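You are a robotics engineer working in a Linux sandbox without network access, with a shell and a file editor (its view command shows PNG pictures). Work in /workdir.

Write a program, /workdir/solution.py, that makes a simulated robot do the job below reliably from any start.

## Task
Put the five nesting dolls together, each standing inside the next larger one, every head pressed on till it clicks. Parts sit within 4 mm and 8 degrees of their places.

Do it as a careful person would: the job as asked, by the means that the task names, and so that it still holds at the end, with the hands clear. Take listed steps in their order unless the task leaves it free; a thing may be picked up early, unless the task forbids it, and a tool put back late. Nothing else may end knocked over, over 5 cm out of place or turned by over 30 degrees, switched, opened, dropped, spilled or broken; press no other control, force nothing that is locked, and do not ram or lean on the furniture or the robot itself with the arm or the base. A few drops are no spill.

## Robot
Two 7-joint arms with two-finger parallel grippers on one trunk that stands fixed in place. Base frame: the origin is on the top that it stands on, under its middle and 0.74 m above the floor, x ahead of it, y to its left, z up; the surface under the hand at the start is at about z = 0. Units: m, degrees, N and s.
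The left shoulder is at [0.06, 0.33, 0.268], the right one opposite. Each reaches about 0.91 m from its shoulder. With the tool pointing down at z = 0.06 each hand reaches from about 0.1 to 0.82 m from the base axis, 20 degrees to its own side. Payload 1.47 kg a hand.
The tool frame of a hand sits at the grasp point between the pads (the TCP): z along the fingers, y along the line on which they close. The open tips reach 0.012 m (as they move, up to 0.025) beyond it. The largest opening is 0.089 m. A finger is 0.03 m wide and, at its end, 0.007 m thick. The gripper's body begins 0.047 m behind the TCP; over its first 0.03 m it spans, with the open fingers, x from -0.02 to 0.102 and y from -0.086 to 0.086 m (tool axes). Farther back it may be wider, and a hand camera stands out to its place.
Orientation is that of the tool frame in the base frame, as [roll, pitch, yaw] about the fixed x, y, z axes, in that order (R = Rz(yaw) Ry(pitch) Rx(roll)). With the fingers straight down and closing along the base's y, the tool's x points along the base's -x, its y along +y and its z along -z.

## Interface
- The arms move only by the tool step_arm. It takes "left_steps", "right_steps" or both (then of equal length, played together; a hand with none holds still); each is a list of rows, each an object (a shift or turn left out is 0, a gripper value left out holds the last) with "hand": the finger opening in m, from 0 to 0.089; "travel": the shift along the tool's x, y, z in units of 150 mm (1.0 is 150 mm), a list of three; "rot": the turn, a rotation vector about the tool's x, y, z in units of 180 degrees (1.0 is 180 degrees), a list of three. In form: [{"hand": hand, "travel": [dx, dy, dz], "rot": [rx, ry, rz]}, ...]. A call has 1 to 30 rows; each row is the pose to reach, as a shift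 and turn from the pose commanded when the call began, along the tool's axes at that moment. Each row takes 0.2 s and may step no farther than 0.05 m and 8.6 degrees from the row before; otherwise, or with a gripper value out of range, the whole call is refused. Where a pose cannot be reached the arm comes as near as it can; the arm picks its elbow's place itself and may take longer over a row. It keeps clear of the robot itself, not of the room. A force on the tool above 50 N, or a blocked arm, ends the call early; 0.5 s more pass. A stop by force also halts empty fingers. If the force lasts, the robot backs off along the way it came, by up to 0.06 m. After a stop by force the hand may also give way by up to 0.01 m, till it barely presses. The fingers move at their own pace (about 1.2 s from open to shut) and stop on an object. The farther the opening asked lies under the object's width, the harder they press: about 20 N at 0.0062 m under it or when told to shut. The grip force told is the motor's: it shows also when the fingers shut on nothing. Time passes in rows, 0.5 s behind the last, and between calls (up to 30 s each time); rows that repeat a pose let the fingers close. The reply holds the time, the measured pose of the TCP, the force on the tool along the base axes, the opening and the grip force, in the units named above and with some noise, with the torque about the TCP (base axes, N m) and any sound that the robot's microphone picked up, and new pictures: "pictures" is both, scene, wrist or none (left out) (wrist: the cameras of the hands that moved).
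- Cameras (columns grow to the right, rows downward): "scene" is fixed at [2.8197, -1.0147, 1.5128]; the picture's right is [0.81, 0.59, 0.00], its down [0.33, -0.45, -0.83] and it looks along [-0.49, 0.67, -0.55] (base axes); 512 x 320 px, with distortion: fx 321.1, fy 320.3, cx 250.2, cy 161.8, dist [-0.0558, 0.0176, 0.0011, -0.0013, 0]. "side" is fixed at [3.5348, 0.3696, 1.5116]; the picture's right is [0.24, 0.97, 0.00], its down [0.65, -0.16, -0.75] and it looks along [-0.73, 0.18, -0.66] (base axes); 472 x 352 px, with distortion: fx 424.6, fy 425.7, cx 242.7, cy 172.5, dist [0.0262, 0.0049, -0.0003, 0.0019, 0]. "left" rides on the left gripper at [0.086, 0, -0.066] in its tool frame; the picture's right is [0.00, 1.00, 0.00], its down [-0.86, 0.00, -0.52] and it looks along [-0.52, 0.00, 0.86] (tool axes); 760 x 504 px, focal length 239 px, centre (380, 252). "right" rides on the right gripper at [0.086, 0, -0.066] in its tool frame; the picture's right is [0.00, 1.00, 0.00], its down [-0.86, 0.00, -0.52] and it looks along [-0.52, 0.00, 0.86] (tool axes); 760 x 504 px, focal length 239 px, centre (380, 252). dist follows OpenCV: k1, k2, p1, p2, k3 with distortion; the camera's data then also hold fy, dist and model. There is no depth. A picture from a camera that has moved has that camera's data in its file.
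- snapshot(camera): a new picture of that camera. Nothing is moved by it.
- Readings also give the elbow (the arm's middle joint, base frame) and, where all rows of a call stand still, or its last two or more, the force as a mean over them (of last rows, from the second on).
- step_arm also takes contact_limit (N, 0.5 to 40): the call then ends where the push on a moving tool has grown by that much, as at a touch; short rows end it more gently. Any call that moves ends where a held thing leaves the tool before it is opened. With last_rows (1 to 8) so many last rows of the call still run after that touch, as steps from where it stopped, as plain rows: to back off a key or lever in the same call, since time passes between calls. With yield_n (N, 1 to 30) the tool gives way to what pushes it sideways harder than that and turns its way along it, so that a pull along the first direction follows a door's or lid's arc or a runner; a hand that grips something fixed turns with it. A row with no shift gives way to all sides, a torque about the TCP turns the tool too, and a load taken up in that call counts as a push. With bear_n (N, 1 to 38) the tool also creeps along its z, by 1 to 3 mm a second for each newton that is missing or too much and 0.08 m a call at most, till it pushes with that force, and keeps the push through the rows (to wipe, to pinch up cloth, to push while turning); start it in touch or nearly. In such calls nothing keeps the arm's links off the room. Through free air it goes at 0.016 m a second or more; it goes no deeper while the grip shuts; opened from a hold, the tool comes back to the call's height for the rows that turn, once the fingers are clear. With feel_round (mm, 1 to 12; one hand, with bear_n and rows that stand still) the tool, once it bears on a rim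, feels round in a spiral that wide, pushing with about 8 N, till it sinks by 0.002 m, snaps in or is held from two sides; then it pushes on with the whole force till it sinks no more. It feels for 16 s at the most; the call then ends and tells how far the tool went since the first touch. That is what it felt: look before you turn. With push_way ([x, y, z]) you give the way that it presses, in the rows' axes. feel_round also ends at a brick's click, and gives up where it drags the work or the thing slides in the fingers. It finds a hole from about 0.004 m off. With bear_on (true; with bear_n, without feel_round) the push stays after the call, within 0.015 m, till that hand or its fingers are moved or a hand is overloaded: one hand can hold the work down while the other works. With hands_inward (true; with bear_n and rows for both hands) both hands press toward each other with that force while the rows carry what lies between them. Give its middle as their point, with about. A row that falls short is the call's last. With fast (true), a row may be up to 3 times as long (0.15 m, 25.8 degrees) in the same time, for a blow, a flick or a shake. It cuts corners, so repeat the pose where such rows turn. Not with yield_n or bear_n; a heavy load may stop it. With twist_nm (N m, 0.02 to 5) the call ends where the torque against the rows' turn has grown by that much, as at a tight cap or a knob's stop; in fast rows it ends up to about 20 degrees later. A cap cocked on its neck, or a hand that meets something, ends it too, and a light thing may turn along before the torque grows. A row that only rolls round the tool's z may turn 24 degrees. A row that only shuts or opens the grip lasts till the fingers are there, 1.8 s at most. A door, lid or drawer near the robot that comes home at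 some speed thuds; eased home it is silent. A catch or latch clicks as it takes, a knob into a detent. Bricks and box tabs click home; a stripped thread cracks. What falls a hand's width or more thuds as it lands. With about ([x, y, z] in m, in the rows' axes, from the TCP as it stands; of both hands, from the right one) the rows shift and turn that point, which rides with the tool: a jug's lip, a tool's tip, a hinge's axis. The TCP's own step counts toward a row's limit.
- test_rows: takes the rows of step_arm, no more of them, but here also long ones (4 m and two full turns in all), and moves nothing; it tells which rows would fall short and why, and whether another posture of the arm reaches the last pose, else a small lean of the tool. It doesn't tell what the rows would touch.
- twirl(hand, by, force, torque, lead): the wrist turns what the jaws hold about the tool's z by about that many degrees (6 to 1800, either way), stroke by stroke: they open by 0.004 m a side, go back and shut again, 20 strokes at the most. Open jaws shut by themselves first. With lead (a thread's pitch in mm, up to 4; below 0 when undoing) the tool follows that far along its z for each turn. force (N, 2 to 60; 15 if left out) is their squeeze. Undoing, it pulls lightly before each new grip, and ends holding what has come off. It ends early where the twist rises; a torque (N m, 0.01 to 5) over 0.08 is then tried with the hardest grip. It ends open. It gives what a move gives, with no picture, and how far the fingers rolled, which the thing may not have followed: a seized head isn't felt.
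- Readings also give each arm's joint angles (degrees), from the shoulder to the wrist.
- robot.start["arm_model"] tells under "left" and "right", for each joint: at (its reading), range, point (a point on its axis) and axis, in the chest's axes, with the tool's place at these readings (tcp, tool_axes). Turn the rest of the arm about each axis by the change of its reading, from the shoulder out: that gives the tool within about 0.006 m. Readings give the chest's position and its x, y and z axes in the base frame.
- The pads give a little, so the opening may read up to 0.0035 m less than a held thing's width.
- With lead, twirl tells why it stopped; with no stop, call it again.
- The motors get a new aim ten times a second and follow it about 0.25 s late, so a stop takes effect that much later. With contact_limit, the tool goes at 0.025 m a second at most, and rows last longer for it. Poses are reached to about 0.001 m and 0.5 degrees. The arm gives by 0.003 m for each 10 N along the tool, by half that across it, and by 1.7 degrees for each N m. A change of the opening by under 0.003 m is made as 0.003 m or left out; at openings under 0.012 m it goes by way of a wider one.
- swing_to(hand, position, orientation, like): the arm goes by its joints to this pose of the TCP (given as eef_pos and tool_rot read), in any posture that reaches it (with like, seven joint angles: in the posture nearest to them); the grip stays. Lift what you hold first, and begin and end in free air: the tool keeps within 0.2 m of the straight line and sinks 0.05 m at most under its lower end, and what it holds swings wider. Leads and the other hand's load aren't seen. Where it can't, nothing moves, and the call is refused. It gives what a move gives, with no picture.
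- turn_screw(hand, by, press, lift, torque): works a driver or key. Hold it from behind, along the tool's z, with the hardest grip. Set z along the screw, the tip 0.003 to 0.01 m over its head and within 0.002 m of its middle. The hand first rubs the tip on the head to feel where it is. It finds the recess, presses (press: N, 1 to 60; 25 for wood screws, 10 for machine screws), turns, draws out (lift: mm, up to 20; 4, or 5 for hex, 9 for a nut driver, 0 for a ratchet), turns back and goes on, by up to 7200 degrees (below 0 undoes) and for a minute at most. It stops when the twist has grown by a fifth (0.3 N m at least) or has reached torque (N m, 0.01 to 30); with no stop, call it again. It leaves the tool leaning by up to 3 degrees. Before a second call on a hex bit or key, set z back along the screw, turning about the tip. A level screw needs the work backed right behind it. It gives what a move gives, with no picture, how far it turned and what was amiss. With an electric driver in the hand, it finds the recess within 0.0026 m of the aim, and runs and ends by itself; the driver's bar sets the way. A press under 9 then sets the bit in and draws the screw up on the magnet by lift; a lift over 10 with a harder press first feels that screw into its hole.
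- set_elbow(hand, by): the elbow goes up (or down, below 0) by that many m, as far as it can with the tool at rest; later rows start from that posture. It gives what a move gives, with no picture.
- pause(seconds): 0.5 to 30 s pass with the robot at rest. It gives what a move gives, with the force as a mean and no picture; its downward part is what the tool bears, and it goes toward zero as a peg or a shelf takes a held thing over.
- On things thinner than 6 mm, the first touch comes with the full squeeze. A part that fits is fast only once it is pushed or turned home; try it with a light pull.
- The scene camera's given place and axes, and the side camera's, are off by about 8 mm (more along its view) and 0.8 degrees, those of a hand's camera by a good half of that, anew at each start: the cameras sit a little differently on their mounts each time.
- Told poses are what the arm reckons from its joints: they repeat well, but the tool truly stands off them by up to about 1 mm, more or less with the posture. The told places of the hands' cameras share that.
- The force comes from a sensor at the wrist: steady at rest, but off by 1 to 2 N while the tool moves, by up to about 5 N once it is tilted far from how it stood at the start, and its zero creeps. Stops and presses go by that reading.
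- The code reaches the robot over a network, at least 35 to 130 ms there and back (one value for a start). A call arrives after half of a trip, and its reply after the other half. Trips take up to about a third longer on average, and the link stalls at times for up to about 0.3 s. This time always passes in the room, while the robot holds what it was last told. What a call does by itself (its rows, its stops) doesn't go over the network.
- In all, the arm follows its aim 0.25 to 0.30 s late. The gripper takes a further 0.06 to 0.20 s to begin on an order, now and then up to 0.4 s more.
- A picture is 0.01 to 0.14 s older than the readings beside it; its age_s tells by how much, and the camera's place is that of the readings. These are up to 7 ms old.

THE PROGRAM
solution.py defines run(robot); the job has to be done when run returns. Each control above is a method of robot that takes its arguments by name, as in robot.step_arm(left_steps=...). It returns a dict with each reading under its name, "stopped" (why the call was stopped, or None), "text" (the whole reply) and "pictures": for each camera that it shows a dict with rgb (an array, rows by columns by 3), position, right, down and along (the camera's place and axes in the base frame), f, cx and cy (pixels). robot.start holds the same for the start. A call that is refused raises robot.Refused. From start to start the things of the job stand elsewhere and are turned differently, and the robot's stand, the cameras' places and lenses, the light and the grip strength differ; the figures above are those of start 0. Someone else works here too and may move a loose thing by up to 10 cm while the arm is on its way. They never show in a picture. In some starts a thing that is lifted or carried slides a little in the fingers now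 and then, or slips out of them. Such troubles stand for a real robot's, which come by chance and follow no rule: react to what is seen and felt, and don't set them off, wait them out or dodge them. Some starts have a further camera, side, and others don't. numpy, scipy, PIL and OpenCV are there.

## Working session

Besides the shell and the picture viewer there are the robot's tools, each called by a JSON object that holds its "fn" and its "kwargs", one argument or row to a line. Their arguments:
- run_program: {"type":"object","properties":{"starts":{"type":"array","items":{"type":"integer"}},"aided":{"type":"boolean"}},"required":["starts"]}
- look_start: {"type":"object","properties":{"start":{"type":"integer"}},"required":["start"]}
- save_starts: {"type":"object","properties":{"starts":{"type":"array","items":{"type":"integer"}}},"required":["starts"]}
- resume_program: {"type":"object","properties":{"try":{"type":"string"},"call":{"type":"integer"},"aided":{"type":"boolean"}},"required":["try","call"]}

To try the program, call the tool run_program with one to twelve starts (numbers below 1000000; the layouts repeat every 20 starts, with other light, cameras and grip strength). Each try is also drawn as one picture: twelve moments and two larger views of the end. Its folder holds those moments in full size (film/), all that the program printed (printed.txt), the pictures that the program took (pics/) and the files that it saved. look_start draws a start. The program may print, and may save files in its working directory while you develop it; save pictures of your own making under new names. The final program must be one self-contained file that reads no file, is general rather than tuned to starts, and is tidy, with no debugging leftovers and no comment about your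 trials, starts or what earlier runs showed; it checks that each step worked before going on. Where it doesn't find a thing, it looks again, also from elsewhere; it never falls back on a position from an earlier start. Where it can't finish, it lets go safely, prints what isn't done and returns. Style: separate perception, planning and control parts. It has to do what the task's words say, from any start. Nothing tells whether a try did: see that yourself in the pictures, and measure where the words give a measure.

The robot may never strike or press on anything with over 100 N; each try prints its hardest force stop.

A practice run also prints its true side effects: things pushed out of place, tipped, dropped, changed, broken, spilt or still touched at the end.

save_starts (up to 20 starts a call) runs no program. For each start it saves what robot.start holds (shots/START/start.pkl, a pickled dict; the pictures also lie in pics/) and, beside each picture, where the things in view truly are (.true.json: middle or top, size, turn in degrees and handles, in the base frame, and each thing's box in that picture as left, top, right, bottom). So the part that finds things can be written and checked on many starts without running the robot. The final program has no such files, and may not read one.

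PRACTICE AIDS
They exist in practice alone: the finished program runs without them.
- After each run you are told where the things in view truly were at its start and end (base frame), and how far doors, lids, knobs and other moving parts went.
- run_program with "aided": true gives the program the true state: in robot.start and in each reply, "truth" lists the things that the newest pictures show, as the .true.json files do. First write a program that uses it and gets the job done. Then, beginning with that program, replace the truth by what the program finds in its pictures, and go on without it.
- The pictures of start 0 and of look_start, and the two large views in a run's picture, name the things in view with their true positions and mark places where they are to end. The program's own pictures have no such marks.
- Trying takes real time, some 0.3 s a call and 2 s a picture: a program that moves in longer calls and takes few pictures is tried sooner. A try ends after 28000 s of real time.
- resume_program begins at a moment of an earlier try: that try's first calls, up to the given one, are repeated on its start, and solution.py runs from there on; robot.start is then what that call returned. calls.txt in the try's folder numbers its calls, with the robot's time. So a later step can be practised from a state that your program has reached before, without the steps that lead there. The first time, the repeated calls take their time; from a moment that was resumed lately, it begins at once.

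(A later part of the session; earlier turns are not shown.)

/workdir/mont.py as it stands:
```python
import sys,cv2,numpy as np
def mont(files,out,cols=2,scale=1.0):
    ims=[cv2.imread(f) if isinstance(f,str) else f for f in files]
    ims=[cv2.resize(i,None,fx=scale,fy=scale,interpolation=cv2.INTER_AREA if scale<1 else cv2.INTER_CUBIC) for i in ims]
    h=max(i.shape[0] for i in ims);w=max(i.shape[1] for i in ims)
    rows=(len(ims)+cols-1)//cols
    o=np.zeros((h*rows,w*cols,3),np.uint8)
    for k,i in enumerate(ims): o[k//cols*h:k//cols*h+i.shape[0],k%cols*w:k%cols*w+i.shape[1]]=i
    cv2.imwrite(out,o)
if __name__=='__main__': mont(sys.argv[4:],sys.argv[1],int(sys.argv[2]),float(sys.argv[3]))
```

```bash
cd /workdir && sed -n '330,640p' dev/p4_control.py
```

```text
    def look(self):
        """A view of the table, with anything held blanked out."""
        view = self.arm.look()
        return view.around(self.arm.load) if self.arm.grip else view

    def look_from(self, poses):
        """Views from those of the poses that can be reached."""
        views = []
        for pose in poses:
            with contextlib.suppress(Unreachable):
                self.travel(pose)
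                views.append(self.look())
        return views

    def look_at(self, point, poses):
        """Up to two views, from the first of the poses that see the point from clearly different sides."""
        views = []
        for pose in poses:
            sight = unit(pose.then(self.arm.mount.pose).at - point)
            if len(views) < 2 and all(angle_between(sight, unit(view.camera.at - point)) > 20 for view in views):
                views += self.look_from([pose])
        return views

    def first_look(self):
        views = []
        for poses in self.planner().survey_poses():
            views += self.look_from(poses)
            self.world.find_all(views)
            if len(self.world.pieces) > 3:
                return views
        raise Setback("the dolls weren't found")

    def survey(self, views=None, thorough=True):
        """Finds the board and all pieces anew; if thorough, looks from more places while any is missing."""
        self.inspected = None
        groups = self.planner().survey_poses()
        first = next(groups)
        views = views or self.look_from(first)
        if not views:
            raise Unreachable("the arm can't get over the board")
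        for more in (*groups, None):
            self.world.board = find_board(views) or self.world.board
            missing = self.world.find_all(views, self.arm.grip and self.arm.grip.load.shape)
            if not missing or not thorough:
                return
            views += self.look_from(more or [])
        raise Setback("not found: " + ", ".join(shape.name for shape in missing))

    def inspect(self, shape):
        """Measures a piece from two places close by, following it if it has been moved."""
        for _ in range(3):
            if shape not in self.world.pieces:
                break
            expected = self.world.pieces[shape]
            if self.inspected == (self.arm, expected):
                return expected
            rated = self.planner(shape).poses_for(straight_grip(shape), expected)
            heading = heading_of(rated[0][1]) if rated else bearing(expected.middle - self.arm.shoulder)
            poses = self.planner().inspection_poses(expected, heading, self.arm.body())
            self.views = self.look_at(expected.middle, poses[:20])
            if not self.views:
                raise Unreachable(f"the {shape.name} can't be seen from close by")
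            piece = self.world.find_one(shape, self.views)
            if piece is None or not all(self.world.find_one(other, self.views)
                                        for other in self.world.displaced(self.views)):
                self.survey()
            elif np.linalg.norm(piece.middle - expected.middle) < 0.02:
                self.inspected = self.arm, piece
                return piece
        raise Setback(f"the {shape.name} doesn't stay where it was seen")

    def is_ready(self, skirt):
        """Whether a doll can be put into the skirt, and its head pressed on, where it stands."""
        doll, head = SHAPES[skirt.shape.size - 1, "doll"], SHAPES[skirt.shape.size, "head"]
        upright = standing(skirt.shape, skirt.foot)
        return self.planner().stands_firm(skirt) and all(
            self.reachable_pose(seated(part, upright), skirt.shape, doll) for part in (doll, head))

    def check_target(self, piece, view):
        """Measures the inspected piece once more, from where the fingers set out for it."""
        others, guess = self.world.besides(piece.shape), piece
        if piece.tilt > 5:
            guess = fit_piece(piece, self.views + [view], others, stiffness(0.002, 0.2), (12, 12, 10, 8))
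        found = fit_piece(guess, [view], others, stiffness((0.002, 0.002, 0.00005), 0.2))
        if (Matcher(piece.shape.size, [view]).quality(found, others)[0] < POOR_MATCH
                or np.linalg.norm(found.middle - piece.middle) > 0.0035 or self.world.displaced([view])):
            raise Setback(f"things have moved round the {piece.shape.name}")
        return found

    def check_load(self, view):
        """Measures how the load sits in the fingers now."""
        arm, shape = self.arm, self.arm.grip.load.shape
        load = fit_load(arm.grip.load, arm.grip.share, view)
        if Matcher(shape.size, [view]).quality(load.carried_by(view.tool))[0] < GOOD_MATCH:
            raise Setback(f"the {shape.name} doesn't sit in the fingers as it should")
        arm.grip = replace(arm.grip, load=load)

    def check_skirt(self, shape, view):
        """Measures where the skirt stands now, seen past the load; None if it or a neighbour has gone."""
        skirt, others = self.world.pieces[shape], self.world.besides(shape)
        view = view.around(self.arm.load)
        found = fit_piece(skirt, [view], others, stiffness((0.0005, 0.0005, 0.00002), 0.05))
        matcher = Matcher(shape.size, [view])
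        if (matcher.quality(found, others)[0] < GOOD_MATCH
                or np.linalg.norm(found.middle - skirt.middle) > 0.0025 or self.world.displaced([view])):
            return None
        return replace(found, middle=found.middle - ONE_SIDED_BIAS * view.tool.axes[:, 0])

    # ----- handling

    def pick(self, piece, grip, pose):
        arm, self.inspected = self.arm, None
        arm.move(self.planner().raised(arm.tool, hand_points(grip.opening), 0.02))
        arm.set_opening(grip.opening)
        self.travel(backed_off(pose, grip))
        again = self.check_target(piece, arm.look())
        pose = pose.shifted(again.middle - piece.middle)
        if arm.feel(pose) and np.linalg.norm(arm.tool.at - pose.at) > 0.002:
            arm.move(backed_off(pose, grip))
            raise Setback(f"the fingers touched something on their way to the {piece.shape.name}")
        held = again.carried_by(arm.tool.inverse())
        arm.set_opening(0)
        if not -0.0035 < arm.opening - grip.width < 0.004:
            arm.set_opening(min(MAX_OPENING, max(grip.opening, arm.opening + 0.01)))
            arm.move(backed_off(pose, grip))
            raise Setback(f"the fingers didn't close on the {piece.shape.name} as planned")
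        arm.grip = replace(grip, load=Piece(piece.shape, held.middle * (1, 0, 1), unit(held.axis * (1, 0, 1))))
        del self.world.pieces[piece.shape]

    def release(self):
        arm, grip = self.arm, self.arm.grip
        self.world.record(arm.load)
        arm.grip = None
        arm.set_opening(grip.opening)
        arm.move(backed_off(arm.tool, grip))

    def put_down(self, placements):
        """Sets the load down by the first of the placements that can be reached."""
        pose = self.first_reachable(placements, self.arm.grip)
        if pose is None:
            raise Unreachable(f"there is no place for the {self.arm.grip.load.shape.name}")
        goal = next(goal for _, other, goal in placements if other is pose)
        self.travel(pose.shifted(0.012 * UP))
        view = self.arm.look()
        self.check_load(view)
        if self.world.displaced([view.around(self.arm.load)]):
            raise Setback("things have moved on the table")
        righted = aligned(pose, self.arm.grip.load, goal)
        if self.planner().cost(righted, self.arm.grip) < np.inf:
            pose = righted
            self.arm.feel(pose.shifted(0.006 * UP))
        self.arm.feel(pose.shifted(-0.001 * UP), step=1.5 * PRESS_STEP)
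        self.release()

    def set_aside(self):
        planner, grip = self.planner(), self.arm.grip
        spots = planner.free_spots(grip.load.shape, self.arm.tool.at, 0.03)
        self.put_down(planner.placements(grip, spots) or planner.placements(grip, spots, grip.load.shape.lying_tilt))

    def relocate(self, shape, near=None):
        """Stands a piece on a free spot of the board, with either arm; else clears the way to it."""
        place = self.world.pieces[shape].middle
        neighbours = sorted((piece for piece in self.world.besides(shape)
                             if np.linalg.norm(piece.middle - place) < 0.12),
                            key=lambda piece: np.linalg.norm(piece.middle - place))
        first = self.handiest(place)
        arms = [first] + [arm for arm in self.arms if arm is not first and self.shortfall(arm, place) < 0.1]
        tries = list(itertools.product([shape] + [piece.shape for piece in neighbours], arms))
        if neighbours and self.planner(shape).is_hemmed_in(self.world.pieces[shape]):
            tries.sort(key=lambda entry: entry[1] is not first)
        for moved, arm in tries:
            self.use(arm)
            try:
                piece = self.inspect(moved)
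            except Unreachable:
                continue
            if moved is not shape:
                near = piece.middle + 0.08 * unit(piece.middle - place)
            if self.try_relocating(piece, piece.middle if near is None else near):
                return
        raise Setback(f"the {shape.name} can't be grasped where it is")

    def try_relocating(self, piece, near):
        doll = SHAPES[self.world.closed, "doll"]
        riders = [doll] if piece.shape.kind == "skirt" and self.world.holds_doll(piece) else []
        for grip, poses, placements in self.planner(piece.shape, *riders).relocations(piece, near):
            pose = placements and self.first_reachable(poses, grip, 4)
            if pose and self.first_reachable(placements, grip):
                self.pick(piece, grip, pose)
                for rider in riders:
                    del self.world.pieces[rider]
                self.put_down(placements)
                self.world.record(*(seated(rider, self.world.pieces[piece.shape]) for rider in riders))
                return True
        return False

    def bring_over(self, shape):
        """Brings the load to just over the skirt's rim, lined up; returns the pose that seats it."""
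        part, inner = self.arm.grip.load.shape, SHAPES[shape.size - 1, "doll"]
        for _ in range(4):
            pose = self.line_up(shape, inner)
            if pose:
                return pose
            self.inspected = None
            skirt = self.inspect(shape)
            self.inspected = None
            if not self.planner().stands_firm(skirt):
                break
            if part is not inner and not (self.world.find_one(inner, self.views) and self.world.holds_doll(skirt)):
                break
        raise Setback(f"the {shape.name} isn't ready for the {part.name}")

    def line_up(self, shape, inner):
        """One try at that, by sight; None if the skirt isn't as expected or the load touches it early."""
        arm, part, skirt = self.arm, self.arm.grip.load.shape, self.world.pieces[shape]

        def goal_on(piece):
            return seated(part, standing(shape, piece.point_at(SEAM) - UP * shape.z_at(SEAM)))

        goal = goal_on(skirt)
        pose = self.reachable_pose(goal, shape, inner)
        if pose is None:
            raise Unreachable(f"there is no room over the {shape.name}")
        rim = skirt.highest - goal.foot[2]
        top = rim if part is inner else seated(inner, skirt).highest - goal.foot[2]
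        self.travel(aligned(pose, arm.grip.load, goal).shifted(UP * (top + 0.012)))
        for heights in ((top + 0.008, rim + 0.004), (rim + 0.003,), (rim + 0.003,), (rim + 0.003,)):
            view = arm.look()
            self.check_load(view)
            skirt = self.check_skirt(shape, view)
            if skirt is None:
                return None
            seat = aligned(pose, arm.grip.load, goal_on(skirt))
            error = np.linalg.norm((seat.at - arm.tool.at)[:2])
            if arm.feel(*(seat.shifted(UP * height) for height in heights)):
                return arm.tool if self.link.heard_click() else None
            if len(heights) == 1 and error < 0.001:
                break
        return seat

    def stand_in(self, shape):
        """Lowers the held doll onto the floor of the skirt and lets go."""
        self.link.sounds.clear()
        seat = self.bring_over(shape)
        tips_over_rim = seat.at[2] - tip_reach(self.arm.opening) - self.world.pieces[shape].highest
        end = seat.shifted(UP * max(-0.001, 0.001 - tips_over_rim))
        self.arm.feel(end.shifted(0.005 * UP), step=0.003) or self.arm.feel(end, step=PRESS_STEP)
        if self.arm.tool.at[2] > end.at[2] + 0.008:
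            self.arm.move(self.planner().raised(self.arm.tool, self.arm.body(), 0.01), NEAR_STEP)
            raise Setback(f"the doll didn't go down into the {shape.name}")
        self.release()

    def press_on(self, shape):
        """Presses the held head onto the skirt until it clicks, and lets go.

        Each further try is firmer and a little to one side, the way that the camera judges least well.
        """
        arm, skirt = self.arm, self.world.pieces[shape]
        over_lip = np.linalg.norm(arm.load.foot - skirt.point_at(SEAM)) < LIP_HEIGHT and arm.load.tilt < 6
        self.link.sounds.clear()
        try:
            for force, aside in PRESS_TRIES:
                seat, over_lip = arm.tool if over_lip else self.bring_over(shape), False
                shift = seat.axes[:, 0] * aside
                arm.feel(arm.tool.shifted(shift), seat.shifted(shift - UP * (0.003 + 0.0005 * force)),
                         force=force, step=PRESS_STEP)
                if self.link.heard_click():
                    return self.release()
                arm.move(seat.shifted(UP * 0.012), NEAR_STEP)
        finally:
            if self.link.heard_click():
                self.world.record_closed(self.world.pieces.get(shape, skirt))
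        raise Setback(f"the head didn't click onto the {shape.name}")


def run(robot):
    job, done = Job(robot), False
    try:
        done = job.run()
        job.finish()
    except Setback as setback:
        print(f"Stopped: {setback}.")
    if done:
        print("All five dolls are nested and every head has clicked on.")
    else:
        closed = job.world.closed if job.world else 0
        print("Not done: " + (", ".join(f"the {colour} doll isn't filled and closed" for colour in COLOURS[closed + 1:])
                              or "the closed doll wasn't seen standing upright") + ".")
```

```bash
cd /workdir && cat dev/rp.py; cat /tmp/a.py; ls runs | tail -40; ./lg 015_start63 250 300
```

```text
"""Offline replay helpers."""
import sys, pickle, glob, os, cv2, numpy as np
sys.path.insert(0,'/workdir/dev'); sys.path.insert(0,'/workdir')
from core import *
from mont import mont
np.set_printoptions(precision=1, suppress=True, linewidth=200)
class M:
    def __init__(s,p): s.pose=Pose(*p)
def up(t): return Piece(SHAPES[t[0]],t[1],t[2])
class Run:
    def __init__(s,name):
        s.dir='/workdir/runs/'+name
        s.log=pickle.load(open(s.dir+'/log.pkl','rb'))
        s.files=sorted([f for f in glob.glob(s.dir+'/pics/*.png') if not os.path.basename(f).startswith('000')],key=lambda f:int(os.path.basename(f).split('_')[0]))
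        s.ns=[e['n'] for e in s.log]
    def idx(s,n): return max(i for i,m in enumerate(s.ns) if m<=n)
    def rgb(s,i): return cv2.imread(s.files[i])[...,::-1].copy()
    def view(s,i):
        e=s.log[i];h=e['h'];r=e['r']
        tool=Pose(np.array(r[h+'_eef_pos']),Rotation.from_euler('xyz',r[h+'_tool_rot'],degrees=True).as_matrix())
        last=[x for x in s.log if x['h']==h][-1]
        v=View(dict(e['pic'],rgb=s.rgb(i)),M(last['mount']),tool,r[h+'_width']); v.rgb=s.rgb(i); return v
    def world(s,i):
        e=s.log[i]; w=World(Pose(*e['board'])); w.closed=e['closed']; w.record(*map(up,e['pieces'])); return w
    def grip(s,i):
        g=s.log[i]['grip']; return g and Grip(up(g[0]),BELLY if g[1]>1.8*RADII[g[0][0][0]] else DOME,g[1])
    def truth(s,i): return {t['name']:t for t in s.log[i]['r'].get('truth') or []}
def draw(v,pieces,around=None,half=60,z=5):
    im=v.rgb[...,::-1].copy()
    if around is None: x0=y0=0
    else:
        c=v.project(around).astype(int); x0=int(np.clip(c[0]-half,0,760-2*half)); y0=int(np.clip(c[1]-half,0,504-2*half)); im=im[y0:y0+2*half,x0:x0+2*half]
    im=cv2.resize(im,None,fx=z,fy=z,interpolation=cv2.INTER_CUBIC)
    for p in pieces:
        pts,_,_=model_edges(p,v.camera.at)
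        pts=pts[~hidden(pts,v.camera.at,[p])]
        for q in v.project(pts): cv2.circle(im,tuple(((q-(x0,y0)+0.5)*z).astype(int).tolist()),1,(255,0,255),-1)
    return im
def f(p): return p and f'{p.shape.name}{p.middle*1e3} t{p.tilt:.1f}'
def drawe(v,p,half=50,z=5,others=(),reach=2):
    im=draw(v,[p],p.middle,half,z); c=v.project(p.middle).astype(int); x0=int(np.clip(c[0]-half,0,760-2*half)); y0=int(np.clip(c[1]-half,0,504-2*half))
    pts,ac,off=measure_edges(p,v,others,reach)
    q=v.project(pts); q=q+unit(v.project(pts+1e-7*ac)-q)*off[:,None]
    for u in q: cv2.circle(im,tuple(((u-(x0,y0)+0.5)*z).astype(int).tolist()),2,(255,255,0),-1)
    cv2.putText(im,'%.0f'%edge_weights(off,2).sum(),(5,20),0,.7,(255,255,255),2)
    return im
from rp import *
ims=[]
for run,n,size in (('015_start61',96,1),('015_start61',206,1),('015_start61',306,1),('015_start63',267,2),('015_start69',300,3)):
    R=Run(run); i=R.idx(n)+1; vs=[R.view(i+k) for k in range(3)]; w=R.world(i); sk=w.pieces[SHAPES[size,'skirt']]
    known=[p for p in w.besides() if p.shape.size>size]; m=Matcher(size,vs,known,w.board)
    print(run,R.ns[i],[(R.truth(i)[COLOURS[size]+' doll '+k]['centre'],R.truth(i)[COLOURS[size]+' doll '+k]['tilt']) for k in ('skirt','head')])
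    def d(p): q=w.refined(p,vs,known); return f'{f(p)} s{m.score(p):.0f} q{m.quality(p,known)[0]:.2f} e{edge_support(p,vs,known):.2f} -> {q.middle*1e3} t{q.tilt:.0f} s{m.score(q):.0f} e{edge_support(q,vs,known):.2f}'
    print('  before',d(sk))
    for kind in ('skirt','head','doll'):
        c=sorted(candidates(m,SHAPES[size,kind],known),key=lambda c:-c[0]); seen=[]
        for s,p in c:
            if len(seen)<3 and all(np.linalg.norm(p.middle-q.middle)>.01 or angle_between(p.axis,q.axis)>50 for q in seen): seen.append(p); print('   ',d(p))
    ims+=[draw(v,[],sk.middle,45,3) for v in vs]
mont(ims,'v/a.png',6)
006_start9
007_start10
008_start13
009_start13
010_start0
010_start7
010_start9
011_start0
011_start13
011_start19
011_start3
011_start7
011_start9
012_start41
012_start42
012_start44
012_start45
012_start46
012_start48
012_start50
012_start51
012_start52
012_start54
012_start55
012_start56
013_start57
013_start58
013_start60
013_start61
013_start62
013_start63
013_start64
013_start65
014_start57
015_start57
015_start61
015_start63
015_start66
015_start67
015_start69
#253 press_on green skirt
#258 check_load -> grip(p0 foot[-0. 0. 43.2]) green head[92.9 140.4 83.6] t0.3 (err[-0.1 0.4 0.6] T1)
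#258 check_skirt -> green skirt[93.1 139.6 17.1] t0.0 (err[0.1 -0.4 0.1] T0)
INJECT drop [0.0935, 0.1392, 0.0854]
!! Looking again: the green head slipped out of the fingers.
#262 recover
#267 survey
#276 find_all -> missing []#0 board <[321.9 -44.5 7. ] h135 l0>
 green head[94.2 140.6 46.6] t6.0 (err[1.2 0.6 -3.4] T0)
#276 use right
#276 inspect green head
#282 find_one -> None
#282 survey
#291 find_all -> missing []#0 board <[322. -44.7 7. ] h135 l0>
 green head[94.3 139.9 45.6] t1.3 (err[1.3 -0.1 -4.4] T0)
#297 find_one -> None
#297 survey
```

```bash
cd /workdir && cat dev/p3_planning.py
```

```text
# ======================================================================================
# Planning
# ======================================================================================

MAX_LEAN, MAX_TWIST = 68, 150   # degrees: of the tool from straight down, of the wrist from its middle
WRIST_SPAN = (0.13, 0.715)      # level distance from the shoulder
EASY_SPAN = (0.22, 0.68)
FINGER_PLAY = 0.007             # between each open finger and the piece
GROUND_CLEARANCE, MIN_CLEARANCE, AMPLE_CLEARANCE = 0.001, 0.003, 0.015
# A piece that is let go at this tilt, or this far over the ground, still comes to stand by itself.
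RIGHTING_TILT, MAX_FALL = {"doll": 14, "skirt": 20, "head": 30}, 0.005


@dataclass(frozen=True, eq=False)
class Grip:
    """How a piece sits between the pads: its pose in the tool frame, where it is held and its width there."""
    load: Piece
    share: float
    width: float
    cost: float = 0.0

    @property
    def opening(self):
        return min(self.width + 2 * FINGER_PLAY, MAX_OPENING)

    def upward(self, tilt):
        """The upward direction in the tool frame when the load has that tilt and the tool leans least."""
        return turn((0, 1 if self.load.axis[0] > 0 else -1, 0), tilt) @ self.load.axis

    def stance(self, tilt):
        """With the load on flat ground at that tilt: the tool's lean and the hand's height over the ground."""
        up = self.upward(tilt)
        ground = self.load.middle @ up - self.load.shape.rest_height(tilt)
        return angle_between(up, -UP), np.min(hand_points(self.width) @ up) - ground

    def pinches_shoulder(self):
        """Whether the pads, meant for the dome, would meet the wider part below it first."""
        load = self.load
        points = Pose(load.foot, frames_along(load.axis)).to_world(load.shape.mesh[0].reshape(-1, 3))
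        x, y, z = points.T
        return np.any((np.abs(y) > self.width / 2 + 0.0007) & (np.abs(x) < PAD_HALF_WIDTH) & (z < tip_reach(self.width)))


def make_grip(shape, share, pitch, depth, aside, cost=0.0):
    """A grip at that share of the height: `depth` inside the tips, `aside` from the pads' middle."""
    width = 2 * shape.radius_at(shape.z_at(share))
    axis = turn((0, 1, 0), pitch) @ -UP
    contact = np.array([aside, 0, tip_reach(width) - depth])
    return Grip(standing(shape, contact - axis * shape.z_at(share), axis), share, width, cost)


def straight_grip(shape):
    """The grip along a piece's axis: round the belly of a skirt, else round the dome."""
    if shape.kind == "skirt":
        return make_grip(shape, BELLY, 0, 0.008, 0)
    return make_grip(shape, DOME, 0, max((DOME - NECK) * shape.full_height, 0.0035), 0)


@functools.lru_cache(maxsize=None)
def slanted_grips(shape):
    """Grips across a piece's axis, for turning it over; one list for each pitch."""
    share, lists = DOME if shape.kind == "head" else BELLY, []
    for pitch in (*range(-160, -10, 5), *range(15, 165, 5)):
        grips = []
        for depth, aside in itertools.product((0.012, 0.008, 0.006, 0.0045, 0.0035), np.linspace(-0.0105, 0.0105, 11)):
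            cost = 0.003 / depth + 0.002 / (PAD_HALF_WIDTH - abs(aside))
            grips.append(make_grip(shape, share, pitch, depth, aside, cost))
        lists.append([grip for grip in grips if share == BELLY or not grip.pinches_shoulder()])
    return lists


def turnings(piece):
    """Ways to stand a piece up, or else to lay it down elsewhere: (grip, tilt at the end), best first."""
    shape, rated = piece.shape, []
    ends = [(share * RIGHTING_TILT[shape.kind], 0.6 * share ** 2) for share in (0, 0.4, 0.7, 1)]
    if piece.tilt > 45:
        ends.append((shape.lying_tilt + 25 * (piece.tilt > 135), 10))
    for grips in slanted_grips(shape):
        stances = [(grip, *grip.stance(piece.tilt)) for grip in grips]
        for tilt, doubt in ends:
            options = []
            for grip, lean, height in stances:
                if lean < MAX_LEAN and height > GROUND_CLEARANCE:
                    last_lean, last_height = grip.stance(tilt)
                    fall = max(0, GROUND_CLEARANCE - last_height)
                    if last_lean < MAX_LEAN and fall < MAX_FALL:
                        cost = grip.cost + doubt + 0.6 * fall / MAX_FALL + 0.0004 / height
                        options.append((cost + (lean / 80) ** 3 + (last_lean / 80) ** 3, grip, tilt))
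            rated += sorted(options, key=lambda option: option[0])[:9:4]
    return [(grip, tilt) for _, grip, tilt in sorted(rated, key=lambda option: option[0])]


def tool_poses(load, piece, count=24):
    """The tool poses, all round the piece's axis, at which the load coincides with the piece."""
    across = unit(np.cross(UP, piece.axis)) if 5 < piece.tilt < 175 else unit(np.cross(piece.axis, level(0)))
    closing = unit(np.array([0, 1, 0]) - load.axis[1] * load.axis)
    first = (np.stack([across, piece.axis, np.cross(across, piece.axis)], 1)
             @ np.stack([closing, load.axis, np.cross(closing, load.axis)]))
    turns = (turn(piece.axis, spin) @ first for spin in np.arange(count) * 360 / count)
    return [Pose(piece.middle - axes @ load.middle, axes) for axes in turns]


def aligned(pose, load, goal):
    """The pose nearest to the given one that brings the load's foot to the goal's, upright."""
    axis = pose.axes @ load.axis
    axes = turn_onto(axis, goal.axis) @ pose.axes if angle_between(axis, goal.axis) > 3 else pose.axes
    return Pose(goal.foot - axes @ load.foot, axes)


def backed_off(pose, grip):
    """The pose drawn back along the fingers until they are clear of the piece."""
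    return pose.shifted(-pose.axes[:, 2] * (tip_reach(grip.opening) - grip.load.surface()[:, 2].min() + 0.008))


class Planner:
    """Poses and ways for one arm among the given pieces."""

    CELL = 0.004

    def __init__(self, shoulder, shoulders, board, pieces):
        self.shoulder, self.shoulders, self.board, self.pieces = shoulder, shoulders, board, pieces
        # The robot's own upright parts: (x, y), radius, lowest and highest z.
        self.pillars = [((0, 0), 0.055, 0, 0.045), ((0.03, 0), 0.04, 0.06, 0.12), ((0, 0), 0.03, 0, 1)]
        for base in shoulders:
            self.pillars += [(base[:2], 0.065, 0, 0.19), (base[:2], 0.085, 0.19, 0.34)]

    # ----- single poses

    def twist(self, pose):
        return wrap(heading_of(pose) - bearing(wrist_of(pose) - self.shoulder))

    def strain(self, pose):
        """How awkward a pose is for the arm; infinite where it is out of the question."""
        span = np.linalg.norm((wrist_of(pose) - self.shoulder)[:2])
        lean, twist = np.linalg.norm(lean_of(pose)), abs(self.twist(pose))
        if lean > MAX_LEAN or twist > MAX_TWIST or not WRIST_SPAN[0] < span < WRIST_SPAN[1]:
            return np.inf
        crowding = max(0, 0.14 - self.pillar_gap(wrist_of(pose)[None]))
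        return (0.5 * (twist / MAX_TWIST) ** 2 + 0.5 * (lean / MAX_LEAN) ** 2 + 10 * crowding
                + 10 * max(0, EASY_SPAN[0] - span, span - EASY_SPAN[1]))

    def pillar_gap(self, points):
        return min(np.max([np.linalg.norm(points[:, :2] - at, axis=1) - radius,
                           low - points[:, 2], points[:, 2] - high], 0).min()
                   for at, radius, low, high in self.pillars)

    def piece_gap(self, points):
        return min((piece.gap_to(points).min() for piece in self.pieces), default=1.0)

    def ground_gap(self, points):
        return np.min(points[:, 2] - BOARD_TOP * (board_depth(self.board, points) > -0.003))

    def cost(self, pose, grip):
        """Strain plus the lack of room round the hand; infinite where it would touch anything."""
        strain = max(self.strain(pose), self.strain(pose.shifted(-0.04 * pose.axes[:, 2])))
        if strain == np.inf:
            return strain
        hand = pose.to_world(hand_points(grip.opening))
        points = np.vstack([hand, pose.to_world(WRIST_POINTS)])
        # A piece that was measured a little under the ground shows where the ground is.
        ground = np.clip(self.ground_gap(pose.to_world(grip.load.surface())), -0.002, 0)
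        if self.ground_gap(np.vstack([points, pose.to_world(hand_points(grip.width))])) < ground + GROUND_CLEARANCE / 2:
            return np.inf
        clearance = min(self.piece_gap(points), (self.pillar_gap(hand) + 0.004) / 2)
        return np.inf if clearance < MIN_CLEARANCE else strain + 2 * max(0, 1 - clearance / AMPLE_CLEARANCE) ** 2

    def poses_for(self, grip, piece):
        """The possible tool poses that have the piece in that grip, as (cost, pose), best first."""
        rated = [(self.cost(pose, grip), pose) for pose in tool_poses(grip.load, piece)
                 if piece.tilt < 45 or abs(pose.axes[2, 1]) < 0.3]
        return sorted((entry for entry in rated if entry[0] < np.inf), key=lambda entry: entry[0])

    # ----- setting down

    def stands_firm(self, skirt):
        """Whether the skirt stands flat, clear of the board's edge, so that it can be pressed on."""
        return skirt.tilt < 5 and skirt.lowest < 0.011 and abs(board_depth(self.board, skirt.foot)) > 0.8 * skirt.shape.radius

    def free_spots(self, shape, near, room):
        """Places on the board for the shape, with about that much room round them, best first."""
        limits = BOARD_SIZE / 2 - shape.radius - 0.3 * room
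        grid = itertools.product(np.linspace(-limits[0], limits[0], 41), np.linspace(-limits[1], limits[1], 15), [0])
        spots = self.board.to_world(np.array(list(grid)))
        gaps = np.full(len(spots), 1.0)
        for piece in self.pieces:
            distances = np.linalg.norm(spots[:, None, :2] - piece.surface()[:, :2], axis=2)
            gaps = np.minimum(gaps, distances.min(1) - shape.radius)
        costs = np.linalg.norm((spots - near)[:, :2], axis=1) + 5 * np.maximum(0, room - gaps)
        costs += 5 * np.maximum(0, 0.2 - np.linalg.norm(spots[:, :2], axis=1))
        for shoulder in self.shoulders:
            costs += 5 * np.maximum(0, 0.25 - np.linalg.norm((spots - shoulder)[:, :2], axis=1))
        chosen = []
        for index in np.argsort(costs):
            if gaps[index] > 0.012 and all(np.linalg.norm(spots[index] - spot) > 0.03 for spot in chosen):
                chosen.append(spots[index])
        return chosen[:8]

    def placements(self, grip, spots, tilt=0):
        """Ways to set the load down at one of the spots, as (cost, pose, goal), best first.

        What is laid on its side is laid across the arm's reach, where it is easiest to stand up later.
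        """
        shape, found = grip.load.shape, []
        height = shape.rest_height(tilt) + max(0, GROUND_CLEARANCE - grip.stance(tilt)[1])
        for rank, spot in enumerate(spots):
            for heading in range(0, 360, 15):
                axes = tool_down(heading) @ turn_onto(grip.upward(tilt), -UP)
                pose = Pose(spot + UP * height - axes @ grip.load.middle, axes)
                goal = grip.load.carried_by(pose)
                cost = self.cost(pose, grip) + 0.2 * rank
                if tilt > 45:
                    cost += 3 * abs(goal.axis @ level(bearing(spot - self.shoulder)))
                if cost < np.inf and self.piece_gap(goal.surface()) > 0.008:
                    found.append((cost, pose, goal))
            if len(found) > 16:
                break
        return sorted(found, key=lambda entry: entry[0])

    def relocations(self, piece, near):
        """Ways to stand the piece on a free spot, or else to turn it nearer to that.

        Yields (grip, grasp poses, placements), the most direct first.
        """
        grip = straight_grip(piece.shape)
        yield grip, self.poses_for(grip, piece), self.placements(grip, self.free_spots(piece.shape, near, 0.025))
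        spots = self.free_spots(piece.shape, near, 0.05)
        for grip, tilt in turnings(piece):
            poses = self.poses_for(grip, piece)
            if poses:
                yield grip, poses, self.placements(grip, spots, tilt)

    def is_hemmed_in(self, piece):
        """Whether it is only the other pieces that keep the hand from this one."""
        def can_grasp(planner):
            return any(planner.poses_for(grip, piece) for grip in grips)

        if self.poses_for(straight_grip(piece.shape), piece):
            return False
        grips = [straight_grip(piece.shape)] + [grip for grip, _ in turnings(piece)]
        return not can_grasp(self) and can_grasp(Planner(self.shoulder, self.shoulders, self.board, []))

    # ----- looking

    def survey_poses(self):
        """Groups of poses that show the table: along the board first, then farther round it."""
        along, across = self.board.axes[:, 0], self.board.axes[:, 1]
        across = across * np.sign(across @ (self.board.at - self.shoulder))
        groups = (((0, 0.05, 0), (0.16, 0.04, 0), (-0.16, 0.04, 0)),
                  ((-0.28, 0.04, 0), (-0.14, 0.15, 0), (0.14, 0.15, 0), (0.28, 0.04, 0)),
                  ((0.16, -0.08, 90), (0.16, -0.08, -90), (-0.16, -0.08, -90), (-0.16, -0.08, 90)))
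        for group in groups:
            yield [self.drawn_in(Pose(self.board.at + a * along + b * across + 0.22 * UP,
                                      tool_down(bearing(across) + twist))) for a, b, twist in group]

    def home(self, height):
        heading = bearing(self.board.at - self.shoulder)
        return Pose(self.shoulder * (1, 1, 0) + 0.37 * level(heading) + height * UP, tool_down(heading))

    def drawn_in(self, pose):
        """The pose, shifted toward the arm's easy range as far as it has to be."""
        for share in np.linspace(0, 1, 21):
            drawn = pose.shifted(share * (self.home(pose.at[2]).at - pose.at))
            if self.strain(drawn) < 0.45:
                break
        return drawn

    def calibration_poses(self):
        """Poses over the pieces with the wrist turned and leaned various ways."""
        middle = self.drawn_in(Pose(np.median([piece.middle for piece in self.pieces], 0) * (1, 1, 0) + 0.13 * UP,
                                    self.home(0).axes)).at
        heading = bearing(middle - self.shoulder)
        leans = ((-110, (0, 0, 0)), (0, (0, 25, 0)), (0, (25, 0, 0)), (0, (0, -25, 0)), (0, (-25, 0, 0)),
                 (110, (0, 0, 0)))
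        return [self.raised(Pose(middle, tool_down(heading + twist) @ turn(lean, 1)), hand_points(MAX_OPENING), 0.03)
                for twist, lean in leans]

    def inspection_poses(self, piece, heading, body):
        """Poses that show the piece from close by, the handiest first."""
        rated = []
        shifts = ((0, 0), (-0.07, 0.06), (-0.07, -0.06), (0.07, 0), (0, 0.07), (0, -0.07), (0.13, 0))
        for twist, (rank, shift) in itertools.product(range(-180, 180, 30), enumerate(shifts)):
            axes = tool_down(heading + twist)
            pose = Pose(piece.middle * (1, 1, 0) + axes[:, :2] @ shift + (piece.highest + 0.045) * UP, axes)
            pose = self.raised(pose, body, 0.015)
            if self.strain(pose) < 1.2 and self.pillar_gap(pose.to_world(body)) > 0.02:
                rated.append((self.strain(pose) + abs(twist) / 60 + 0.15 * rank, pose))
        return [pose for _, pose in sorted(rated, key=lambda entry: entry[0])]

    # ----- ways

    def relief(self):
        """A map of how high things stand, widened a little."""
        heights = np.full(np.ceil((WORK_AREA[1] - WORK_AREA[0]) / self.CELL).astype(int), BOARD_TOP)
        for piece in self.pieces:
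            points = piece.surface()
            np.maximum.at(heights, self._cells(points, heights.shape), points[:, 2] + 0.001)
        return cv2.dilate(heights, cv2.getStructuringElement(cv2.MORPH_ELLIPSE, (7, 7)))

    def _cells(self, points, limits):
        cells = ((points[..., :2] - WORK_AREA[0]) / self.CELL).astype(int)
        return tuple(np.clip(cells[..., i], 0, limits[i] - 1) for i in (0, 1))

    def rise_needed(self, points):
        """How far each set of points has to rise to be over everything."""
        return np.max(self.relief[self._cells(points, self.relief.shape)] - points[..., 2], -1)

    def raised(self, pose, body, margin):
        return pose.shifted(UP * max(0, self.rise_needed(pose.to_world(body)) + margin))

    def _turns(self, start, end, shares):
        """Tool axes from one pose to another, the way round that the wrist can turn."""
        first, last = (bearing(wrist_of(pose) - self.shoulder) + self.twist(pose) for pose in (start, end))
        leans = np.outer(1 - shares, lean_of(start)) + np.outer(shares, lean_of(end))
        return np.array([turn(lean, 1) @ tool_down(first + share * (last - first))
                         for lean, share in zip(leans, shares)])

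    def routes(self, start, end, body, load=None):
        """Ways between two poses, best first: straight up, over everything, straight down.

        A load is kept low, over the board and away from open skirts, where a fall does least harm.
        """
        shares = np.linspace(0, 1, 41)
        axes = self._turns(start, end, shares)
        turned = body @ axes.transpose(0, 2, 1)
        line = np.outer(1 - shares, start.at) + np.outer(shares, end.at)
        aside = np.cross(UP, level(bearing(end.at - start.at)))
        rated = []
        for first, second in itertools.product((0, 0.04, -0.04, 0.08, -0.08, 0.13, -0.13), repeat=2):
            places = line + np.outer(np.interp(shares, (0, 0.25, 0.75, 1), (0, first, second, 0)), aside)
            rise = self.rise_needed(turned + places[:, None]) + (0.01 if load else 0.025)
            heights = places[:, 2] + (rise if load else np.maximum(rise, 0))
            places[:, 2] = ndimage.grey_closing(ndimage.maximum_filter1d(heights, 5), 9)
            risk = self._risk(places, places + axes @ load.middle if load else None)
            length = np.linalg.norm(np.gradient(places, axis=0), axis=1)
            rated.append((np.sum(length * risk) + places[:, 2].max(), places))
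        for _, places in sorted(rated, key=lambda entry: entry[0]):
            yield [Pose(*pair) for pair in zip(places, axes)] + [end]

    def _risk(self, places, loads):
        """The cost of a metre of way at each of the places."""
        risk = 1 + 200 * np.maximum(0, 0.15 - np.linalg.norm(places[:, :2], axis=1))
        for shoulder in self.shoulders:
            risk += 200 * np.maximum(0, 0.2 - np.linalg.norm((places - shoulder)[:, :2], axis=1))
        risk += 200 * np.maximum(0, np.linalg.norm((places - self.shoulder)[:, :2], axis=1) - EASY_SPAN[1])
        if loads is not None:
            risk += 40 * loads[:, 2] + 40 * np.clip(0.02 - board_depth(self.board, loads), 0, 0.1)
            for piece in self.pieces:
                if piece.shape.kind == "skirt":
                    risk += 10 * (np.linalg.norm((loads - piece.middle)[:, :2], axis=1) < piece.shape.radius + 0.015)
        return risk
```

```bash
cd /workdir && time ./py /tmp/a.py; ./lg 015_start61 185 235; ./lg 015_start69 285 320
```

```text
015_start61 99 [([0.406, -0.156, 0.02], 0), ([0.444, -0.167, 0.021], 0)]
  before yellow skirt[ 405.4 -156.3   20.1] t0.0 s186 q0.62 e0.41 -> [ 404.9 -156.9   20.2] t0 s172 e0.44
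    yellow skirt[ 443.4 -168.3   18.8] t84.3 s463 q0.80 e0.23 -> [ 443.2 -168.4   16.3] t86 s441 e0.27
    yellow skirt[ 404.4 -157.4   16.6] t42.6 s171 q0.36 e0.27 -> [ 404.6 -157.    18.6] t41 s164 e0.30
    yellow head[ 442.  -170.2   21.6] t0.6 s783 q0.81 e0.44 -> [ 442.8 -168.5   21.6] t0 s753 e0.65
    yellow head[ 445.5 -165.5   17.8] t98.8 s755 q0.81 e0.38 -> [ 445.4 -166.1   14.6] t104 s671 e0.42
    yellow head[ 405.5 -156.9   15.3] t164.2 s170 q0.57 e0.27 -> [ 405.  -156.7   13.3] t171 s169 e0.31
    yellow doll[ 444.5 -166.2   29. ] t1.1 s625 q0.61 e0.29 -> [ 444.9 -166.1   24.6] t11 s551 e0.45
    yellow doll[ 446.5 -166.1   19.3] t102.1 s597 q0.68 e0.19 -> [ 448.5 -164.1   20.1] t112 s540 e0.32
    yellow doll[ 443.4 -170.6   19.8] t79.5 s501 q0.58 e0.20 -> [ 442.3 -173.1   17. ] t82 s455 e0.27
015_start61 209 [([0.406, -0.156, 0.02], 0), ([0.411, -0.142, 0.038], 47)]
  before yellow skirt[ 404.4 -156.8   19.2] t40.2 s-535 q0.32 e0.14 -> [ 405.8 -156.    18.9] t32 s-557 e0.15
    yellow skirt[ 409.3 -150.4   21.1] t77.4 s549 q0.77 e0.23 -> [ 406.7 -153.    19.8] t64 s470 e0.28
    yellow head[ 405.4 -152.7   19.4] t93.1 s709 q0.77 e0.35 -> [ 406.5 -151.4   22.4] t96 s697 e0.40
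    yellow head[ 408.2 -155.4   19.2] t93.3 s660 q0.75 e0.26 -> [ 408.5 -155.6   19.7] t86 s644 e0.30
    yellow head[ 403.4 -159.2   22.3] t1.4 s594 q0.65 e0.27 -> [ 404.2 -156.8   27.9] t4 s569 e0.37
    yellow doll[ 407.9 -151.9   31.1] t5.2 s741 q0.66 e0.29 -> [ 406.3 -155.    31. ] t0 s663 e0.38
    yellow doll[ 403.8 -152.4   20.4] t91.3 s672 q0.60 e0.27 -> [ 402.1 -150.8   19.5] t94 s619 e0.39
    yellow doll[ 405.4 -154.9   21.2] t88.3 s655 q0.60 e0.25 -> [ 404.8 -154.3   21.2] t89 s646 e0.28
015_start61 309 [([0.406, -0.156, 0.02], 0), ([0.384, -0.076, 0.021], 0)]
  before yellow skirt[ 405.7 -155.2   19.7] t0.0 s178 q0.63 e0.31 -> [ 404.8 -156.8   20.4] t0 s183 e0.44
    yellow skirt[384.3 -76.7  18.9] t94.0 s528 q0.77 e0.29 -> [382.7 -76.7  15.6] t95 s466 e0.37
    yellow skirt[384.6 -77.1  19.5] t86.9 s480 q0.73 e0.20 -> [384.8 -76.8  16.5] t100 s394 e0.28
    yellow skirt[ 405.2 -157.2   18.8] t1.0 s203 q0.64 e0.35 -> [ 404.8 -156.8   20.4] t0 s183 e0.44
    yellow head[380.9 -78.2  20.9] t0.5 s809 q0.79 e0.39 -> [382.9 -77.2  21.6] t0 s785 e0.62
    yellow head[384.6 -73.8  18.1] t98.5 s772 q0.79 e0.31 -> [383.6 -73.9  15.3] t107 s710 e0.37
    yellow head[ 406.2 -156.5   15.5] t166.7 s175 q0.59 e0.28 -> [ 405.8 -156.3   14.2] t172 s164 e0.30
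    yellow doll[384.6 -76.3  25.3] t0.8 s611 q0.63 e0.34 -> [384.5 -76.8  19.2] t7 s589 e0.49
    yellow doll[385.3 -73.6  19.3] t106.1 s594 q0.65 e0.19 -> [387.  -70.4  21.4] t114 s506 e0.26
015_start63 270 [([0.093, 0.14, 0.017], 0), ([0.093, 0.14, 0.05], 0)]
  before green skirt[ 93.5 139.8  17.1] t0.0 s-465 q0.40 e0.27 -> [ 92.9 139.9  17.1] t0 s-443 e0.28
    green skirt[ 93.6 146.8  20.3] t90.7 s571 q0.78 e0.08 -> [ 92.3 147.2  17.6] t81 s451 e0.16
    green skirt[ 82.1 136.6  22.9] t106.6 s564 q0.79 e0.09 -> [ 82.9 135.5  25.3] t108 s528 e0.15
    green head[ 95.2 141.9  17.3] t97.0 s1041 q0.90 e0.29 -> [ 99.4 140.9  19.6] t97 s991 e0.37
    green head[ 82.8 142.6  22.2] t2.0 s994 q0.91 e0.18 -> [ 88.  141.8  26.2] t1 s875 e0.22
    green doll[ 93.5 140.4  35.6] t3.3 s1302 q0.89 e0.52 -> [ 92.7 140.4  34.6] t0 s1306 e0.64
    green doll[ 86.9 141.1  20. ] t91.9 s1085 q0.81 e0.24 -> [ 83.8 142.2  19. ] t100 s1039 e0.29
015_start69 303 [([0.194, -0.067, 0.029], 0), ([0.195, -0.067, 0.075], 0)]
  before blue skirt[193.9 -67.3  30. ] t0.0 s-928 q0.41 e0.21 -> [192.5 -67.9  29.1] t0 s-849 e0.22
    blue skirt[183.  -51.9  32.3] t92.9 s854 q0.71 e0.12 -> [184.5 -52.8  34.4] t87 s670 e0.15
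    blue skirt[184.2 -69.4  32.7] t93.1 s698 q0.64 e0.08 -> [184.9 -69.2  29.6] t94 s659 e0.14
    blue skirt[173.1 -65.9  36.1] t108.2 s641 q0.64 e0.06 -> [178.9 -69.9  41.7] t119 s601 e0.09
    blue head[192.3 -65.3  28.1] t111.4 s1035 q0.64 e0.23 -> [194.1 -66.   28.6] t111 s974 e0.28
    blue head[184.1 -63.3  36.7] t7.1 s985 q0.64 e0.19 -> [188.8 -62.6  42.3] t10 s900 e0.24
    blue head[183.  -60.4  28. ] t113.8 s977 q0.63 e0.16 -> [187.3 -62.8  31.2] t124 s777 e0.24
    blue doll[190.8 -67.2  53.1] t0.2 s1909 q0.73 e0.40 -> [192.6 -68.   54.6] t0 s1881 e0.47
    blue doll[179.  -59.8  32.1] t90.2 s978 q0.60 e0.16 -> [177.1 -57.4  29.6] t95 s863 e0.23
    blue doll[178.5 -63.3  52.2] t162.7 s886 q0.65 e0.14 -> [179.3 -62.3  50.6] t157 s841 e0.20
#187 find_one -> yellow head[443.1 -168. 21.6] t0.0 (err[-0.9 -1. 0.6] T0)
#188 pick yellow head[443.1 -168. 21.6] t0.0 (err[-0.9 -1. 0.6] T0) grip(p0 foot[0. 0. 37.7]) <[443.1 -168. 45.4] h-15 l0>
#195 press_on yellow skirt
INJECT drop [0.409, -0.153, 0.0892]
!! Looking again: the yellow head slipped out of the fingers.
#201 recover
#206 survey
#215 find_all -> missing []#0 board <[392.5 -116.6 7. ] h135 l0>
 yellow head[408.3 -148.8 38.8] t16.4 (err[-2.7 -6.8 0.8] T47)
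 orange doll[405.7 -155.1 26.2] t0.0 (err[-0.3 -1.1 -0.8] T9)
#215 use right
#215 inspect yellow head
#221 find_one -> None
#221 survey
#230 find_all -> missing []#0 board <[392.5 -116.5 7. ] h135 l0>
 yellow head[410.5 -146.2 41. ] t26.0 (err[-0.5 -4.2 3. ] T47)
 orange doll[405.7 -154.2 25.5] t0.0 (err[-0.3 -0.2 -1.5] T9)
#289 press_on blue skirt
INJECT drop [0.1935, -0.0675, 0.1423]
!! Looking again: the blue head slipped out of the fingers.
#295 recover
#300 survey
#309 find_all -> missing []#0 board <[378.1 30. 7. ] h45 l0>
 blue skirt[191.5 -67.7 28.5] t0.0 (err[-2.5 -0.7 -0.5] T0)
 blue head[192.5 -66.3 72.3] t10.6 (err[-2.5 0.7 -2.7] T0)
 green doll[191.5 -67.7 44.8] t0.0 (err[-3.5 0.3 -0.7] T0)
#309 use left
#309 inspect blue head
#315 find_one -> None
#315 survey
real	0m7.426s
user	0m7.471s
sys	0m0.141s
```

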